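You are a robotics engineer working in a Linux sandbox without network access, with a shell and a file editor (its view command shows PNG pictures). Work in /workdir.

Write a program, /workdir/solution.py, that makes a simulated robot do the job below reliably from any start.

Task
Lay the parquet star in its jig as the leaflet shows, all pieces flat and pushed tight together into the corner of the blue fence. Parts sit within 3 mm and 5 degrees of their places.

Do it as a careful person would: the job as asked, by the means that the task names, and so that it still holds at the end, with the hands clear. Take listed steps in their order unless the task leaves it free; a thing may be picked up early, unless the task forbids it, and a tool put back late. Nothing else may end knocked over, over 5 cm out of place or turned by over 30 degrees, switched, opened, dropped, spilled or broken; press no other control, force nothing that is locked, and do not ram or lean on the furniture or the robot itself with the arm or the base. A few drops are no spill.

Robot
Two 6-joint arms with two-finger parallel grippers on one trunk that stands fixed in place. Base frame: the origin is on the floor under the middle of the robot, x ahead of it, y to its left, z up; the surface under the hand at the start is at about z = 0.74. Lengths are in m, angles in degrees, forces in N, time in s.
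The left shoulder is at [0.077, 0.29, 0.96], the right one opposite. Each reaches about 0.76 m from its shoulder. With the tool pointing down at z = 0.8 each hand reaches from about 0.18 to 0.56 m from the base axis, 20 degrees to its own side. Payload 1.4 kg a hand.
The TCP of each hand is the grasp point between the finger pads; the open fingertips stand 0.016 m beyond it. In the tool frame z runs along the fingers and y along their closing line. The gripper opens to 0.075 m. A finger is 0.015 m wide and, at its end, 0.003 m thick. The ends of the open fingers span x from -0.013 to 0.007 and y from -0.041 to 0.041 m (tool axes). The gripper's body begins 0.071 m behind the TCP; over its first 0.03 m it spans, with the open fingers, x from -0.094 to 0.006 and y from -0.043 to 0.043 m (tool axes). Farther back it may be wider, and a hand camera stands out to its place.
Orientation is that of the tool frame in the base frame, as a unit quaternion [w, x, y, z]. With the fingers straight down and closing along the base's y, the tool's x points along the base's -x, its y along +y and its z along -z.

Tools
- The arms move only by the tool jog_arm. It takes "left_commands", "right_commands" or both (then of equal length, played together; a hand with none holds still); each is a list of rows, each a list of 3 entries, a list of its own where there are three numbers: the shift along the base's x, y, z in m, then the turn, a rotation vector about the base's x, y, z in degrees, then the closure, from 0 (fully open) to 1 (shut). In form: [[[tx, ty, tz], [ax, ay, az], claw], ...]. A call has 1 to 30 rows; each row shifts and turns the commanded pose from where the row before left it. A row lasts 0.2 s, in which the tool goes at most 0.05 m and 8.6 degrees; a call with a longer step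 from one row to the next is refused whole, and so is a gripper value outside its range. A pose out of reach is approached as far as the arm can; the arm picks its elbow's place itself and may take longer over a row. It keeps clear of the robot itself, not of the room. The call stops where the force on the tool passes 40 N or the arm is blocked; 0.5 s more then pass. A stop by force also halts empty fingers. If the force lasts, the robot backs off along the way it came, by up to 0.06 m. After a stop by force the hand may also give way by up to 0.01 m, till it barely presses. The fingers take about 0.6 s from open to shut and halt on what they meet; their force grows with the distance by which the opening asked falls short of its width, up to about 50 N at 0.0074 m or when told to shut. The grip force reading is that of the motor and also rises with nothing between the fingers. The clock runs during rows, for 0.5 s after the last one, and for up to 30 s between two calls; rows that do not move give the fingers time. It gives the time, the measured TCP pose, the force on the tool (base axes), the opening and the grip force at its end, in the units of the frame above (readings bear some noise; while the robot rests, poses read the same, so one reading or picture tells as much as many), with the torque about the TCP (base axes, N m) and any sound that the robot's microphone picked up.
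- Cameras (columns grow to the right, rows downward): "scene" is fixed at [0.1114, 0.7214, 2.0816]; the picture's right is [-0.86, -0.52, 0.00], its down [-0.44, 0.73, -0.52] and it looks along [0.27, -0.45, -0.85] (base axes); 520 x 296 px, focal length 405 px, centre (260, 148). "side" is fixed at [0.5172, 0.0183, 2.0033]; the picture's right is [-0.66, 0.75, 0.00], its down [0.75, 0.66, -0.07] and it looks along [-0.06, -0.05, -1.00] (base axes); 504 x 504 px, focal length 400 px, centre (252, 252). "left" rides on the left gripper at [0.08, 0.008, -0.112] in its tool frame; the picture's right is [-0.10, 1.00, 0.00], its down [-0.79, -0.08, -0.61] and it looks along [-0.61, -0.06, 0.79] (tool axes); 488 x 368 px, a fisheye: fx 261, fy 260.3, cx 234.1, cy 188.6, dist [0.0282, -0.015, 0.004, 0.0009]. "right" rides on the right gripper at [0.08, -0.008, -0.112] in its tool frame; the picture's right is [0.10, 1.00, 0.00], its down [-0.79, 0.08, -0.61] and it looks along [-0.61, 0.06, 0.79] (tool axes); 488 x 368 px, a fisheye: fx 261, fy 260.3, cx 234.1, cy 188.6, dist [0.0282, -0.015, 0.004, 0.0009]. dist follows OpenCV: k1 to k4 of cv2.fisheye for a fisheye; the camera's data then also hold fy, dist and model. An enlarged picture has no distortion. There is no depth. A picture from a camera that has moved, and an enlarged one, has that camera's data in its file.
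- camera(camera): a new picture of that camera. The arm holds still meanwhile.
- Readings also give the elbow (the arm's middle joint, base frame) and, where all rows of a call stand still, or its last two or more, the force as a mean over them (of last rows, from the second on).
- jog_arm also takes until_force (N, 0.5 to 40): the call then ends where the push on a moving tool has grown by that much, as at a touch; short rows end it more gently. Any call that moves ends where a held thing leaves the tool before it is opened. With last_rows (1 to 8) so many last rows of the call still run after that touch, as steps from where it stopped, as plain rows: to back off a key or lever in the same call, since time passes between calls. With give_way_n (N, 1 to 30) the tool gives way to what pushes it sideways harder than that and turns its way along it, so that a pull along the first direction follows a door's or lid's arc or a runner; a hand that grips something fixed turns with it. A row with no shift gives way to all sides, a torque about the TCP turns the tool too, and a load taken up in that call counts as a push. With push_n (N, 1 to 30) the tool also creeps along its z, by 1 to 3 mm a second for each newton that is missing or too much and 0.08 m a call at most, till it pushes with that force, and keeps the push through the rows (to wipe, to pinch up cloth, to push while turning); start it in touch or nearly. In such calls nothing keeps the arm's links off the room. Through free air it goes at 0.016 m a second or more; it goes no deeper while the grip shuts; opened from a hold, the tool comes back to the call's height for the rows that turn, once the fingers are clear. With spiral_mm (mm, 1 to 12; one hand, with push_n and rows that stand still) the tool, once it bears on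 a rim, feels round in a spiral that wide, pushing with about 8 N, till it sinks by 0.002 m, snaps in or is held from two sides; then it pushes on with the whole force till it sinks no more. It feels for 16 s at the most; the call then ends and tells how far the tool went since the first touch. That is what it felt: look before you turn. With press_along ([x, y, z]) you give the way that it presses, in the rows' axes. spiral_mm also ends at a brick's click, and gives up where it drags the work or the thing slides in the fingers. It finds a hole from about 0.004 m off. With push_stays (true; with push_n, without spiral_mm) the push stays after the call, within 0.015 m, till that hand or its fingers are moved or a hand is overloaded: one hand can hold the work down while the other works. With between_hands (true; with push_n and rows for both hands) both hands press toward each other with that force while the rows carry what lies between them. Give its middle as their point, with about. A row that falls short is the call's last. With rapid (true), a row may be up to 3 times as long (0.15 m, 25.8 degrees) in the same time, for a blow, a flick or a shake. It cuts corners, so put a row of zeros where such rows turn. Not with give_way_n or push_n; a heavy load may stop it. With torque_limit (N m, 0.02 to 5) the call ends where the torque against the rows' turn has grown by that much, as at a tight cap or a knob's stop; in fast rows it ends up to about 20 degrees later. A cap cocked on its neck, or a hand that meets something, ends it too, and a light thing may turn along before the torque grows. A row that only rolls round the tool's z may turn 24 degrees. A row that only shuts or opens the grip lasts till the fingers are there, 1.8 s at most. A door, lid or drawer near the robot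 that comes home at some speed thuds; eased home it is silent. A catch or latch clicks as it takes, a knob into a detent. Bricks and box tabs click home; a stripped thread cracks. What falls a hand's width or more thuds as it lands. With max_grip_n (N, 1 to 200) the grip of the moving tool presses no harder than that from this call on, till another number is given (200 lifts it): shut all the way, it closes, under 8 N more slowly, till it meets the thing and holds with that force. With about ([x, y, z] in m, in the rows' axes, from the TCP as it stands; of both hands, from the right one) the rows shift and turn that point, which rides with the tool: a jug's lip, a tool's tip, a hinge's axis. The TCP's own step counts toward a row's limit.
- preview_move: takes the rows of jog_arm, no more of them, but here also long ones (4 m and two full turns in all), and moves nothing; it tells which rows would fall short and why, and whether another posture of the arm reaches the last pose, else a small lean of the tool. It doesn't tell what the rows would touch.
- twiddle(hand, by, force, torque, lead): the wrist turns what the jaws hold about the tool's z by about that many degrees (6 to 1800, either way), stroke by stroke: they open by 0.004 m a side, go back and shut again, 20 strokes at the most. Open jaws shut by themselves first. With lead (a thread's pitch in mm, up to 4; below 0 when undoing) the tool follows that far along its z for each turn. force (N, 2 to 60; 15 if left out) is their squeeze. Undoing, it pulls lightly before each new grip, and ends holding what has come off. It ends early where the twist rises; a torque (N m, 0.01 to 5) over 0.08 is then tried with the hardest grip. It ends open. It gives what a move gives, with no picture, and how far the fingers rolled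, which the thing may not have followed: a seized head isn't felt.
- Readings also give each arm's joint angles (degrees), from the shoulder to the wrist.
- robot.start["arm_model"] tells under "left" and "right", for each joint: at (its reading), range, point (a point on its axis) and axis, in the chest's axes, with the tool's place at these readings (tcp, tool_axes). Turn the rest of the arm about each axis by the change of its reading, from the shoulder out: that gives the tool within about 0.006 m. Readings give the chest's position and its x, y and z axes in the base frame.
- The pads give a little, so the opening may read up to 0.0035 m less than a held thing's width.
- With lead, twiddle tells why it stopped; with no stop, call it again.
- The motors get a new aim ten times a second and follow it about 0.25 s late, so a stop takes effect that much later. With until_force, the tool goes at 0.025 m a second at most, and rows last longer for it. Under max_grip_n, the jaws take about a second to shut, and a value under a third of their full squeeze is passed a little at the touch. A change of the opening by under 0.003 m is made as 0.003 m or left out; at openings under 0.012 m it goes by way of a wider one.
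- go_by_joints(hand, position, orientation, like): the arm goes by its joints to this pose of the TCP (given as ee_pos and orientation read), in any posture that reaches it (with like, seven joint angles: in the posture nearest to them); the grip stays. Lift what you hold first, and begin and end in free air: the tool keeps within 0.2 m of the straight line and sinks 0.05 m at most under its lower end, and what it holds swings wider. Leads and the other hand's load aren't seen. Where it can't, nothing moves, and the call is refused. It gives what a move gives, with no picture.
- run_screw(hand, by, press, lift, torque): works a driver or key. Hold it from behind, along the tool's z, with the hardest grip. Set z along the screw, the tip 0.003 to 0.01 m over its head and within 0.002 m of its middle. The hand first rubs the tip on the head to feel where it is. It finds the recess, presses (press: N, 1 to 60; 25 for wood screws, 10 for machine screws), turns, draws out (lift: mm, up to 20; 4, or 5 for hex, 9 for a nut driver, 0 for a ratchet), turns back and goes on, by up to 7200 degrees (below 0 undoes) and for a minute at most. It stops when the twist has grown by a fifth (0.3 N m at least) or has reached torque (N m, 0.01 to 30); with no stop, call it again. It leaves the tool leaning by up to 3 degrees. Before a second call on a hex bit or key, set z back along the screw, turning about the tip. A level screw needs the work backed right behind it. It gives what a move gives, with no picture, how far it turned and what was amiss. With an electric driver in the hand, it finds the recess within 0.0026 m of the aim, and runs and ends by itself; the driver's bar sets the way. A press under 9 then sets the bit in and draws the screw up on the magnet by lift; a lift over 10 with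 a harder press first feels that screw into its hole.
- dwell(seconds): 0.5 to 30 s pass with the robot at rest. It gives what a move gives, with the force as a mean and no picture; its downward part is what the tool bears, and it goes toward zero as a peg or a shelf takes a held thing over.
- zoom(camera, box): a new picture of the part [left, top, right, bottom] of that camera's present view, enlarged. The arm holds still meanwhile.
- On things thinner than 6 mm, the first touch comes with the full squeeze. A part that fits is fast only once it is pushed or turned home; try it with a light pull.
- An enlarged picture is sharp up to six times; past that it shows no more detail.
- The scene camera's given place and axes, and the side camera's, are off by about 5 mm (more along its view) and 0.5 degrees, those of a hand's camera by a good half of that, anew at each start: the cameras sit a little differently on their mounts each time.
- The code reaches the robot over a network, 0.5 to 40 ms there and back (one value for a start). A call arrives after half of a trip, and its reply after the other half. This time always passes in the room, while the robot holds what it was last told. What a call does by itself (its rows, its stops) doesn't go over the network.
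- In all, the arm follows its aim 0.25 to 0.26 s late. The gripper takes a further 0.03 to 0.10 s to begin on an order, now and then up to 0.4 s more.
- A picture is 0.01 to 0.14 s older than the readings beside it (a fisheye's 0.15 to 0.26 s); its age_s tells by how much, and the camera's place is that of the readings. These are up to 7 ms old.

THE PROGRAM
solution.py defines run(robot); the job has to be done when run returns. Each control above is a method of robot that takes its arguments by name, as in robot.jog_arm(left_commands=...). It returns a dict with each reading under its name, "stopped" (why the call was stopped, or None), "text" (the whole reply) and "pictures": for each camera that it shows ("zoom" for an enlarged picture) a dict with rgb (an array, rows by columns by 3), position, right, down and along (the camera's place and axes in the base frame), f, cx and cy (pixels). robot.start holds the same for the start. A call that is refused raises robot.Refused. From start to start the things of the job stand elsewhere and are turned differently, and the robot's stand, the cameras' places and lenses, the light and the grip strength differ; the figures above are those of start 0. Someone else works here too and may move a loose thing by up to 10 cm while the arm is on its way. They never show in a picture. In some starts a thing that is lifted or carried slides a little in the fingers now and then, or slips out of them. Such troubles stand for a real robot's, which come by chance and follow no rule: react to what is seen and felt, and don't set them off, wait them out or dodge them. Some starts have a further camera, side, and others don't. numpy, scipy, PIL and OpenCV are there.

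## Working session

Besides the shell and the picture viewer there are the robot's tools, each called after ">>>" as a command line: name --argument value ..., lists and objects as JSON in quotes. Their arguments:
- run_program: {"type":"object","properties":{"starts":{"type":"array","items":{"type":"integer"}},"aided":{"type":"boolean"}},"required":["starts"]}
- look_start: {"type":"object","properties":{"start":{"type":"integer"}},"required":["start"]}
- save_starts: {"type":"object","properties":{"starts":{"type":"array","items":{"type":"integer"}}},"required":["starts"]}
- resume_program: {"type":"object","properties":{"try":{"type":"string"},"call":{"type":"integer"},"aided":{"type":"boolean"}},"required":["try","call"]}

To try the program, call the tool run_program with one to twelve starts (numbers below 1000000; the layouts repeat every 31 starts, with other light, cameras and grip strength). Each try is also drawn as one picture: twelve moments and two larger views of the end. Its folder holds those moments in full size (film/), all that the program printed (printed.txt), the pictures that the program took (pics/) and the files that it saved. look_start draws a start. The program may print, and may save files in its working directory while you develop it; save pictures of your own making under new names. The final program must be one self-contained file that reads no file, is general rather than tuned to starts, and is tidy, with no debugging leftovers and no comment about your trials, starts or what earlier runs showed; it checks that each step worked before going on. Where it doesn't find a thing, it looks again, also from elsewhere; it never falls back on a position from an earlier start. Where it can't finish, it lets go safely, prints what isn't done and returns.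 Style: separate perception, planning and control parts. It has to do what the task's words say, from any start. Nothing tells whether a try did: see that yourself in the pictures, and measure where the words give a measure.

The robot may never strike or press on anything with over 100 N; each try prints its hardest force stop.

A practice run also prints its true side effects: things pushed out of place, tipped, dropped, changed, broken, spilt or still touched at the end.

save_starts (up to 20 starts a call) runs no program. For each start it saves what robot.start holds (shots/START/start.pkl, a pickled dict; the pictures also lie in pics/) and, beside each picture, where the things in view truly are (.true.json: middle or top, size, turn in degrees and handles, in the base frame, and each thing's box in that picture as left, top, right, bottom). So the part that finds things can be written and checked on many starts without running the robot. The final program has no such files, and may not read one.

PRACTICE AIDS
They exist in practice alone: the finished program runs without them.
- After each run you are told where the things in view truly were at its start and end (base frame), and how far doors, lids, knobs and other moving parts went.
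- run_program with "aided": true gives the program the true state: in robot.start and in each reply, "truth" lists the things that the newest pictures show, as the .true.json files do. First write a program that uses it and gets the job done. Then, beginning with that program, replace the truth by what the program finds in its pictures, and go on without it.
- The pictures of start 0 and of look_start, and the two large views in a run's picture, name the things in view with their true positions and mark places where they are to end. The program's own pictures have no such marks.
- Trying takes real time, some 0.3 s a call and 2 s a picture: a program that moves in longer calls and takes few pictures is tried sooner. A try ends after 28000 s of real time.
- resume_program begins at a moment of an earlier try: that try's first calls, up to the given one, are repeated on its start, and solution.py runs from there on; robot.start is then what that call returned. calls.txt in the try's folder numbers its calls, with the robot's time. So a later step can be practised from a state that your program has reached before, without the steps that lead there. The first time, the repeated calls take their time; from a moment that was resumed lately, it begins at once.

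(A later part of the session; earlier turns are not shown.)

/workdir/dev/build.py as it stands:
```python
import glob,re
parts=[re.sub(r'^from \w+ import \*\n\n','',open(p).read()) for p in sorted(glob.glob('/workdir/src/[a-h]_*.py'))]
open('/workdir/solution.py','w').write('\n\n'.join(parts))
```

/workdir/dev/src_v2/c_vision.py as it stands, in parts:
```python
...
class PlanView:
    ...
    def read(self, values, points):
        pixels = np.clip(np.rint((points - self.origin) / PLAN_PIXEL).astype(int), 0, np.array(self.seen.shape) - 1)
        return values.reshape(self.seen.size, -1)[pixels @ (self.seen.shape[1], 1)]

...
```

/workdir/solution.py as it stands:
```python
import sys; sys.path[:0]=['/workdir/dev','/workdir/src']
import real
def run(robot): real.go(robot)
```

View /tmp/b.png

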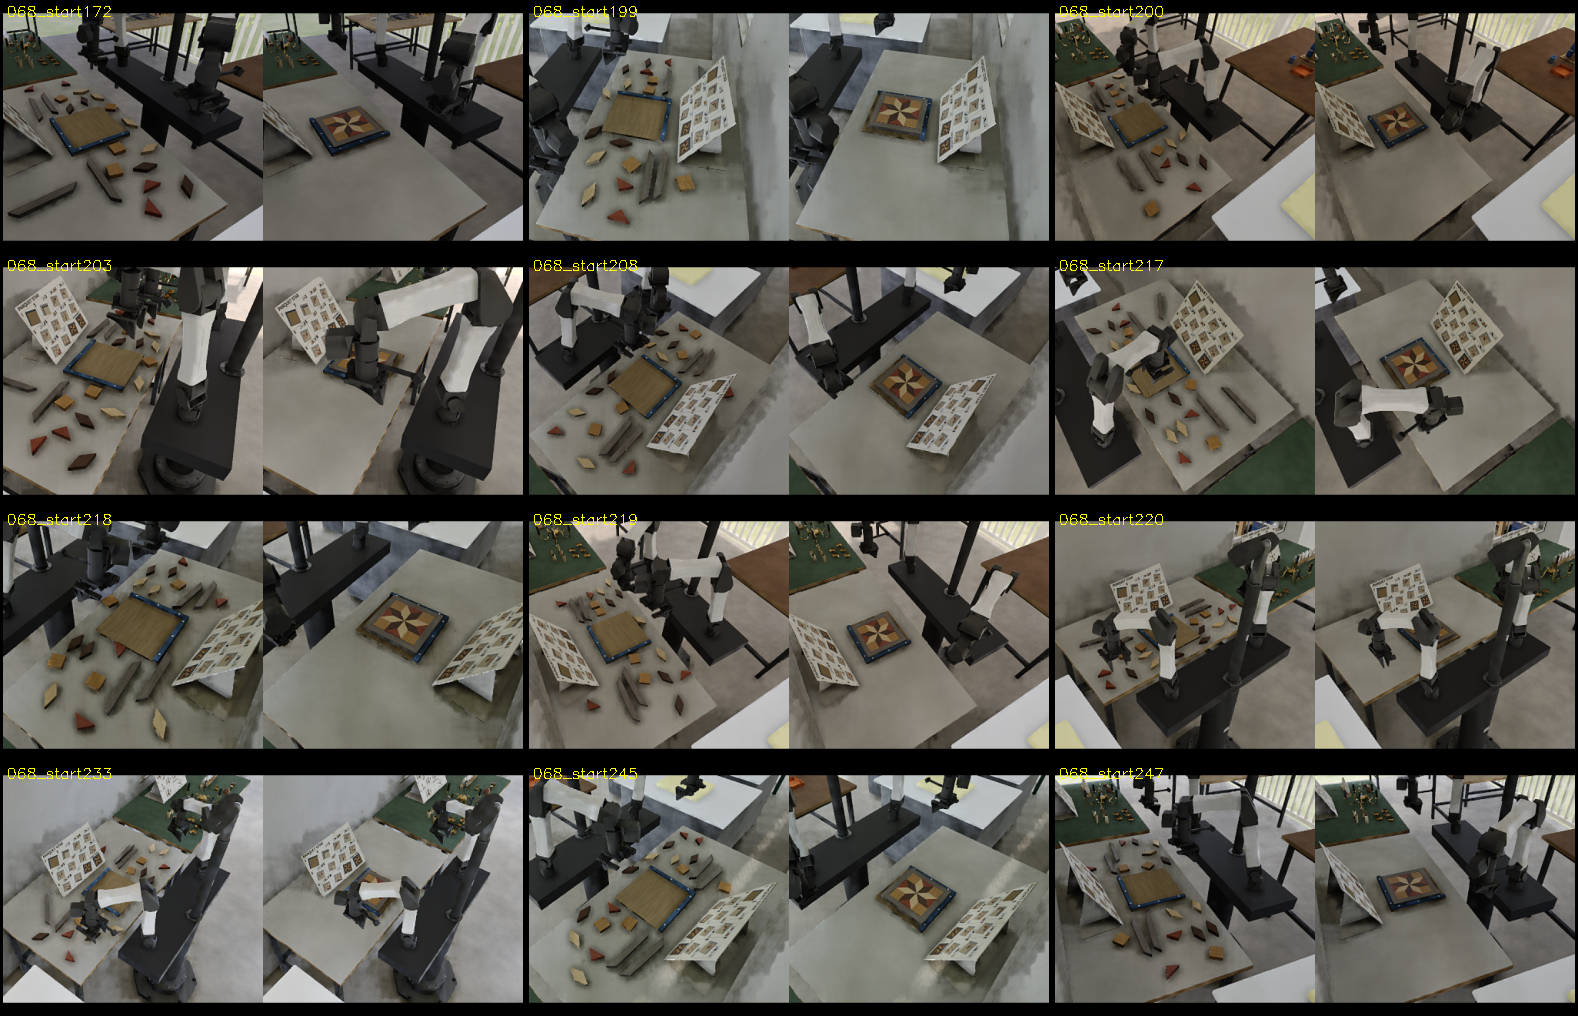

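```bash
cd /workdir; cp -r src dev/src_v11; python dev/build.py; python -m py_compile solution.py && wc -l solution.py; awk 'length>120' solution.py | wc -l; grep -n -E "^(import|from) " solution.py; grep -n -E "open\(|pickle|truth|imwrite|print\(|TODO|debug|trial|start [0-9]" solution.py; python - <<'EOF'
import ast,re,collections
src=open('/workdir/solution.py').read(); tree=ast.parse(src)
names=collections.Counter(re.findall(r'\w+',src))
defs=set()
for n in ast.walk(tree):
    if isinstance(n,(ast.FunctionDef,ast.ClassDef)): defs.add(n.name)
    if isinstance(n,ast.Name) and isinstance(n.ctx,ast.Store): defs.add(n.id)
    if isinstance(n,ast.Attribute) and isinstance(n.ctx,ast.Store): defs.add(n.attr)
print('used once:',[d for d in defs if names[d]<2])
top=collections.Counter(n.name for n in tree.body if isinstance(n,(ast.FunctionDef,ast.ClassDef))); print('dups',[k for k,v in top.items() if v>1])
for n in ast.walk(tree):
    if isinstance(n,ast.FunctionDef):
        loc={x.id for x in ast.walk(n) if isinstance(x,ast.Name) and isinstance(x.ctx,ast.Store)}|{a.arg for a in n.args.args}
        if loc&set(top): print('shadows',n.name,loc&set(top))
EOF
grep -n "#" solution.py | grep -v "=====" | cut -c1-150; grep -m3 -i "left the tool" runs/068_start245/calls.txt; sed -n 20,24p runs/068_start245/calls.txt | cut -c1-200; ls runs/068_start245 | grep -v jpg
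```

```text
3009 solution.py
0
9:import itertools
10:import os
11:from collections import Counter
12:from dataclasses import dataclass
16:import cv2
17:import numpy as np
18:from scipy import sparse
3003:        print(f"Stopped: {trouble}.")
3005:    print(f"Not in place: pieces {', '.join(undone)}." if undone else "The parquet star is laid.")
3009:        print(f"The hand could not be taken away: {refusal}")
used once: []
dups []
shadows forward {'swing'}
shadows camera_on_hand {'line'}
shadows contacts {'run'}
shadows drawn {'run'}
shadows find_held {'swing'}
shadows search {'swing'}
shadows support {'run'}
23:# Geometry: frames, polygons, the pieces and the pattern
250:# The jig's frame has its origin in the fence's inner corner; the board lies toward -x and -y.
257:# The leaflet leans away from the robot; its frame is at the middle of its lower edge.
277:# The leaflet's order. The left triangle is left a little out until the two diamonds after it are
278:# in, since the second of them slides in between it and the first.
291:# The robot's shape: arm kinematics and the gripper
301:# The robot keeps two balls (x, y, z, radius) that ride on each hand off its trunk, a box.
308:# A finger's sections from the tip back: z, x of its back, x of its camera side, thickness.
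310:# The lines (x, y beyond the pad, z) along which the hand's camera sees a finger's outline.
314:# Boxes (x0, x1, y0, y1, z0, z1) round the finger rail, the motor and the camera.
448:# Perception: pictures, finding shapes in them, fitting their edges
724:# Perception: the estimate of where the arms and the things truly are
727:# Per arm: joint offsets and gains, sag under load, the tool's length, camera mount, shoulder
728:# mount, passing joint errors, and the noise of one picture's pose.
735:# The pieces are sought all over the table, the fence's corner in the part that lies before the robot.
887:    # ---- the arms
928:    # ---- the things
1040:    # ---- taking in a picture
1314:# Perception: pieces that stand, lean or lie on others
1466:# Planning: how pieces slide when the fingertips push them
1576:# Planning: free room, ways through the air and viewpoints
1582:# The leaflet is light and easily tipped over, so hands and pieces stay this far from it.
1742:# Planning: gripping a piece and putting it down
1752:# A strip's ends are far from the fingers, so they need more room where it is put down.
1754:# How near to the trunk a hand grips at any heading, and how much nearer when it heads away from it.
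1884:# Planning: pushes, chosen by trying many in the simulation
1889:# How likely a stroke is to end so many simulation steps beyond its aim.
2169:# Planning: getting a piece to lie flat again
2326:# Control: moving an arm, gripping, putting down and pushing
2330:# The most that a row may shift, turn and straighten the arm. If a nearly straight arm bends fast,
2331:# its fingertips stray far from their readings.
2333:# A tool that stops short by a little is sent on by as much; one that stays this far up rests on something.
2566:# The job
2569:# Views of the table for the left hand, mirrored for the right: x, y, z, heading, tilt.
2576:# The error that a laid piece may keep, by the number of tries that did not lessen it.
2580:# Where a lost piece is sought, and how clearly it has to show after each of these views.
2617:    # ---- looking
2730:    # ---- acting
2787:    # ---- the pattern
20 55.2 s camera
21 59.5 s jog_arm
22 59.5 s camera
23 62.6 s jog_arm
24 62.6 s camera
calls.txt
end.png
film
film.png
log.txt
pics
printed.txt
snap
solution.py
world.pkl
```

```bash
cd /workdir; sed -n 20,290p src/a_geometry.py
```

```text
cv2.setNumThreads(1)

# ======================================================================================
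# Geometry: frames, polygons, the pieces and the pattern
# ======================================================================================

MM = 1e-3
DEG = np.pi / 180

TABLE = 0.74
BOARD = TABLE + 12 * MM
THICKNESS = 19 * MM
SIDE = 55 * MM
SLANT = SIDE / np.sqrt(2)
BORDER = 28 * MM
FIELD = 2 * SIDE + 2 * SLANT
PANEL = FIELD + 2 * BORDER
PLAY = 0.2 * MM
BOARD_REACH = 265 * MM
FENCE_WIDTH = 19 * MM
FENCE_HEIGHT = 10 * MM
BOARD_COLOUR = np.array([-0.38, 0.34, 0.7])


def turn(axis, angle):
    """Rotation matrices about a coordinate axis, for one angle or an array of them."""
    angle = np.asarray(angle, float)
    i, j = (axis + 1) % 3, (axis + 2) % 3
    out = np.zeros(angle.shape + (3, 3))
    out[..., axis, axis] = 1
    out[..., i, i] = out[..., j, j] = np.cos(angle)
    out[..., j, i] = np.sin(angle)
    out[..., i, j] = -out[..., j, i]
    return out


def frame(position=(0, 0, 0), rotation=np.eye(3)):
    position, rotation = np.asarray(position, float), np.asarray(rotation, float)
    out = np.zeros(np.broadcast_shapes(position.shape[:-1], rotation.shape[:-2]) + (4, 4))
    out[..., :3, :3], out[..., :3, 3], out[..., 3, 3] = rotation, position, 1
    return out


def inverse(frames):
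    back = frames[..., :3, :3].swapaxes(-1, -2)
    return frame(-(back @ frames[..., :3, 3:])[..., 0], back)


def apply(frames, points):
    return points @ frames[..., :3, :3].swapaxes(-1, -2) + frames[..., None, :3, 3]


def nudge(twist):
    """The frames that are shifted by the first three numbers and turned a little by the others."""
    return frame(twist[..., :3], turn(0, twist[..., 3]) @ turn(1, twist[..., 4]) @ turn(2, twist[..., 5]))


def rotation_vector(rotation):
    spin = (rotation - rotation.T)[[2, 0, 1], [1, 2, 0]] / 2
    sine = np.linalg.norm(spin)
    return spin * np.arctan2(sine, (np.trace(rotation) - 1) / 2) / max(sine, 1e-12)


def lying(pose, level):
    """The frame of something that lies at pose (x, y, yaw) on a surface at this level."""
    pose = np.asarray(pose, float)
    out = frame(rotation=turn(2, pose[..., 2]))
    out[..., :2, 3], out[..., 2, 3] = pose[..., :2], level
    return out


def flat_pose(frames):
    yaw = np.arctan2(frames[..., 1, 0], frames[..., 0, 0])
    return np.concatenate([frames[..., :2, 3], yaw[..., None]], -1)


def wrap(angle, period=2 * np.pi):
    return (angle + period / 2) % period - period / 2


def direction(angle):
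    return np.stack([np.cos(angle), np.sin(angle)], -1)


def bearing(vector):
    return np.arctan2(vector[..., 1], vector[..., 0])


def length(vector):
    return np.sqrt((vector * vector).sum(-1))


def cross(a, b):
    return a[..., 0] * b[..., 1] - a[..., 1] * b[..., 0]


def rotated(points, angle):
    cos, sin = np.cos(angle), np.sin(angle)
    x, y = points[..., 0], points[..., 1]
    return np.stack([cos * x - sin * y, sin * x + cos * y], -1)


def placed(points, pose):
    """Plane points of a thing's own frame, seen from the frame in which it lies at pose."""
    pose = np.asarray(pose, float)
    return rotated(points, pose[..., None, 2]) + pose[..., None, :2]


def compose(outer, inner):
    inner = np.asarray(inner, float)
    return np.concatenate([rotated(inner[..., :2], outer[2]) + outer[:2], inner[..., 2:] + outer[2]], -1)


def relative(outer, pose):
    pose = np.asarray(pose, float)
    return np.concatenate([rotated(pose[..., :2] - outer[:2], -outer[2]), pose[..., 2:] - outer[2]], -1)


def box(x0, x1, y0, y1):
    return np.array([(x0, y0), (x1, y0), (x1, y1), (x0, y1)], float)


def normals(polygon):
    """Outward normals of an anticlockwise polygon; side i runs from corner i to the next."""
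    sides = np.roll(polygon, -1, -2) - polygon
    return sides[..., ::-1] * (1, -1) / length(sides)[..., None]


def outside(points, polygon):
    """How far points lie outside a convex polygon's farthest side line; negative inside."""
    across = normals(polygon)
    return (points @ across.T - (across * polygon).sum(1)).max(-1)


def gap(a, b):
    """The widest gap between convex polygons along one of their normals; negative on overlap."""
    def one_way(p, q):
        across = normals(p)
        return ((q @ across.swapaxes(-1, -2)).min(-2) - (across * p).sum(-1)).max(-1)
    return np.maximum(one_way(a, b), one_way(b, a))


def least_gap(polygons, others, far=40 * MM):
    """For each quadrilateral its gap to the nearest of the others, up to `far`."""
    flat = polygons.reshape(-1, 4, 2)
    middles = flat.mean(1)
    sizes = length(flat - middles[:, None]).max(1)
    gaps = np.full(len(flat), far)
    for other in others:
        close = outside(middles, other) < gaps + sizes
        gaps[close] = np.minimum(gaps[close], gap(flat[close], other))
    return gaps.reshape(polygons.shape[:-2])


def inset(polygon, by):
    after = normals(polygon)
    before = np.roll(after, 1, 0)
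    return polygon - by * (after + before) / (1 + (after * before).sum(1))[:, None]


def along(path, step):
    """Evenly spread points on a polyline, with their tangents and the lengths of their legs."""
    points, tangents, legs = [], [], []
    for start, end in zip(path, path[1:]):
        leg = length(end - start)
        count = max(int(leg > MM), round(leg / step))
        points += list(start + np.outer((np.arange(count) + 0.5) / count, end - start))
        tangents += [(end - start) / leg] * count
        legs += [leg] * count
    return np.array(points), np.array(tangents), np.array(legs)


def closed(polygon):
    return np.vstack([polygon, polygon[:1]])


def raised(points, z):
    return np.concatenate([points, np.broadcast_to(z, points.shape[:-1])[..., None]], -1)


def prism_planes(polygon, low, high):
    """The six planes (normal, -offset) that bound a prism over a quadrilateral."""
    across = normals(polygon)
    walls = np.c_[across, np.zeros(4), -(across * polygon).sum(1)]
    return np.vstack([walls, (0, 0, 1, -high), (0, 0, -1, low)])


class Shape:
    """A rigid thing made of prisms. The last ones, all equally high, show its colour on top.

    A colour is (brightness, red against green, yellow against blue) in logarithms, with the
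    table as zero.
    """

    def __init__(self, name, prisms, colour, period, step=4 * MM):
        self.name, self.colour, self.period = name, np.array(colour, np.float32), period
        self.outline, _, self.height = prisms[-1]
        self.corners = np.vstack([raised(self.outline, z) for z in prisms[-1][1:]])
        self.planes = np.array([prism_planes(*prism) for prism in prisms])
        self.radius = max(length(polygon).max() for polygon, _, _ in prisms)
        self.area = cross(self.outline, np.roll(self.outline, -1, 0)).sum() / 2
        edges = [along(raised(closed(polygon), z), step) for polygon, *heights in prisms for z in heights]
        self.edge_points, self.edge_tangents, legs = map(np.concatenate, zip(*edges))
        self.edge_weights = (2 + legs / (60 * MM)) * step / legs
        tops = [polygon for polygon, _, high in prisms if high == self.height]
        rims = [along(closed(polygon), 2 * step) for polygon in tops]
        self.rim, tangents, legs = map(np.concatenate, zip(*rims))
        self.rim_bearings, self.rim_weights = bearing(tangents) + np.pi / 2, 1 + 80 * MM / legs
        core = np.vstack([along(closed(inset(polygon, 4 * MM)), 3 * step)[0] for polygon in tops])
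        self.core = core[np.min([outside(core, polygon) for polygon in tops], 0) < -3.9 * MM]


def piece_shape(name, corners, colour, period, step=4 * MM):
    return Shape(name, [(inset(np.array(corners), PLAY), 0, THICKNESS)], colour, period, step)


LONG, SHORT = SIDE * direction(np.pi / 8)
RHOMB = [(LONG, 0), (0, SHORT), (-LONG, 0), (0, -SHORT)]
MAPLE = piece_shape("maple diamond", RHOMB, (0.0, 0.25, 0.52), np.pi)
WALNUT = piece_shape("walnut diamond", RHOMB, (-1.03, 0.59, 0.54), np.pi)
SQUARE = piece_shape("oak square", box(-SIDE / 2, SIDE / 2, -SIDE / 2, SIDE / 2), (-0.36, 0.6, 1.12), np.pi / 2)
APEX = 2 * SLANT / 3 - PLAY
TRIANGLE = piece_shape("cherry triangle", [(-SLANT, -SLANT / 3), (SLANT, -SLANT / 3), (PLAY, APEX), (-PLAY, APEX)],
                       (-0.76, 1.5, 1.09), 2 * np.pi)
STRIP = piece_shape("ash strip", [(-PANEL / 2, -BORDER / 2), (PANEL / 2, -BORDER / 2), (FIELD / 2, BORDER / 2),
                                  (-FIELD / 2, BORDER / 2)], (-0.52, 0.13, 0.13), 2 * np.pi, 6 * MM)
PIECE_SHAPES = (MAPLE, WALNUT, SQUARE, TRIANGLE, STRIP)
PIECES_PER_SHAPE = 4
HALF_TURN = np.array([0, 0, np.pi])

# The jig's frame has its origin in the fence's inner corner; the board lies toward -x and -y.
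BOARD_OUTLINE = box(-BOARD_REACH, FENCE_WIDTH, -BOARD_REACH, FENCE_WIDTH)
FENCES = (box(0, FENCE_WIDTH, -BOARD_REACH, FENCE_WIDTH), box(-BOARD_REACH, 0, 0, FENCE_WIDTH))
JIG = Shape("jig", [(BOARD_OUTLINE, 0, BOARD - TABLE)]
            + [(fence, BOARD - TABLE, BOARD - TABLE + FENCE_HEIGHT) for fence in FENCES],
            (-0.75, -0.8, -0.97), 2 * np.pi, 8 * MM)

# The leaflet leans away from the robot; its frame is at the middle of its lower edge.
LEAFLET_WIDTH, LEAFLET_HEIGHT, LEAFLET_SLOPE = 0.42, 0.297, 60 * DEG


class Slot:
    """A piece's place in the pattern, given by its bearing from the star's middle.

    Pushed tight, the field loses the play between its pieces, and the border closes at its mitres.
    """

    def __init__(self, shape, degrees, leeway=0.0):
        angle = degrees * DEG
        distance, yaw = {STRIP: ((FIELD + BORDER) / 2, angle + np.pi / 2),
                         TRIANGLE: (FIELD / 2 - SLANT / 3, angle + np.pi / 2),
                         SQUARE: ((FIELD - SIDE) / np.sqrt(2), 0)}.get(shape, (LONG, angle))
        scale = np.ptp(STRIP.outline[:, 0]) / PANEL if shape is STRIP else 1 - PLAY / BORDER
        self.shape, self.leeway = shape, leeway
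        self.pose = np.r_[(distance * direction(angle) - PANEL / 2) * scale, yaw]


# The leaflet's order. The left triangle is left a little out until the two diamonds after it are
# in, since the second of them slides in between it and the first.
SLOTS = [Slot(STRIP, 0), Slot(STRIP, 90),
         Slot(SQUARE, 45), Slot(TRIANGLE, 0), Slot(TRIANGLE, 90, leeway=12 * MM),
         Slot(MAPLE, 22.5), Slot(WALNUT, 67.5),
         Slot(MAPLE, 112.5), Slot(WALNUT, -22.5),
         Slot(SQUARE, -45), Slot(SQUARE, 135),
         Slot(WALNUT, 157.5), Slot(MAPLE, -67.5),
         Slot(MAPLE, -157.5), Slot(WALNUT, -112.5),
         Slot(SQUARE, -135), Slot(TRIANGLE, -90), Slot(TRIANGLE, 180),
         Slot(STRIP, -90), Slot(STRIP, 180)]
```

```bash
cd /workdir; ls; wc -l solution.py; grep -n "swing" src/*.py | head -50
```

```text
__pycache__
dev
peek.py
pics
runs
shots
solution.py
src
start0
util.py
3009 solution.py
src/b_robot.py:39:    swing, lift, elbow, bend, sway, roll = np.moveaxis(joints, -1, 0)
src/b_robot.py:43:    wrist = shoulder(hand) + np.stack([out * np.cos(swing), -side * out * np.sin(swing), up], -1)
src/b_robot.py:44:    rotation = turn(2, -side * swing) @ turn(1, pitch) @ turn(0, side * (np.pi / 2 - sway)) @ turn(2, -side * roll)
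src/d_world.py:282:            swings = abs(states[:, 4]) * (shape is STRIP)
src/d_world.py:283:            return edges.rate(view, frames) * np.clip(0.4 + eye_heights / (30 * MM), 0, 1) - swings / (35 * DEG)
src/d_world.py:290:        rows = np.array([[(x, 0, z, 0, swing, 0) for z in steps for swing in (-1, 0, 1)] for x in steps])
src/d_world.py:390:    def search(self, view, shape, pose, level, reach, swing):
src/d_world.py:391:        """The best fit of a shape within reach and swing of a pose, if there is any."""
src/d_world.py:395:        yaws = pose[2] + step * np.arange(-round(swing / step), round(swing / step) + 1)
src/f_plan.py:104:def swing(hand, start, goal, load, tuck=0.0):
src/f_plan.py:105:    """Postures, one for each row, that swing a hand smoothly about its shoulder, the higher the faster.
src/f_plan.py:125:        yield swing(hand, start, goal, load, tuck)
src/f_plan.py:128:        yield np.vstack([swing(hand, start, via, load), swing(hand, via, goal, load)])
src/f_plan.py:134:        return swing(hand, start, goal, load)
```

```bash
cd /workdir; sed -i 's/def swing(hand/def arc(hand/; s/yield swing(/yield arc(/; s/\[swing(hand, start, via, load), swing(hand, via/[arc(hand, start, via, load), arc(hand, via/; s/return swing(/return arc(/' src/f_plan.py; grep -n "\barc\b" src/*.py; grep -n "swing" dev/*.py | head; python dev/build.py; python -c "
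import solution" ; wc -l solution.py
```

```text
src/f_plan.py:104:def arc(hand, start, goal, load, tuck=0.0):
src/f_plan.py:125:        yield arc(hand, start, goal, load, tuck)
src/f_plan.py:128:        yield np.vstack([arc(hand, start, via, load), arc(hand, via, goal, load)])
src/f_plan.py:134:        return arc(hand, start, goal, load)
dev/good_v1.py:320:    swing, lift, elbow, bend, sway, roll = np.moveaxis(joints, -1, 0)
dev/good_v1.py:324:    wrist = shoulder(hand) + np.stack([out * np.cos(swing), -side * out * np.sin(swing), up], -1)
dev/good_v1.py:325:    rotation = turn(2, -side * swing) @ turn(1, pitch) @ turn(0, side * (np.pi / 2 - sway)) @ turn(2, -side * roll)
dev/good_v1.py:915:        tries = np.array([(x, 0, z, 0, swing, 0) for x, z in itertools.product(np.arange(-2, 2.1, 0.4), repeat=2)
dev/good_v1.py:916:                          for swing in (-1, 0, 1)])
dev/good_v1.py:997:    def search(self, view, shape, pose, level, reach, swing):
dev/good_v1.py:998:        """The best fit of a shape within reach and swing of a pose, if there is any."""
dev/good_v1.py:1002:        yaws = pose[2] + step * np.arange(-round(swing / step), round(swing / step) + 1)
dev/good_v1.py:1378:    """Postures, one for each row, that swing a hand smoothly about its shoulder to the goal."""
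dev/p1.py:2:sub(D,'''        tries = np.array([(x, 0, z, 0, swing, 0) for x, z in itertools.product(np.arange(-2, 2.1, 0.4), repeat=2)
3009 solution.py
```

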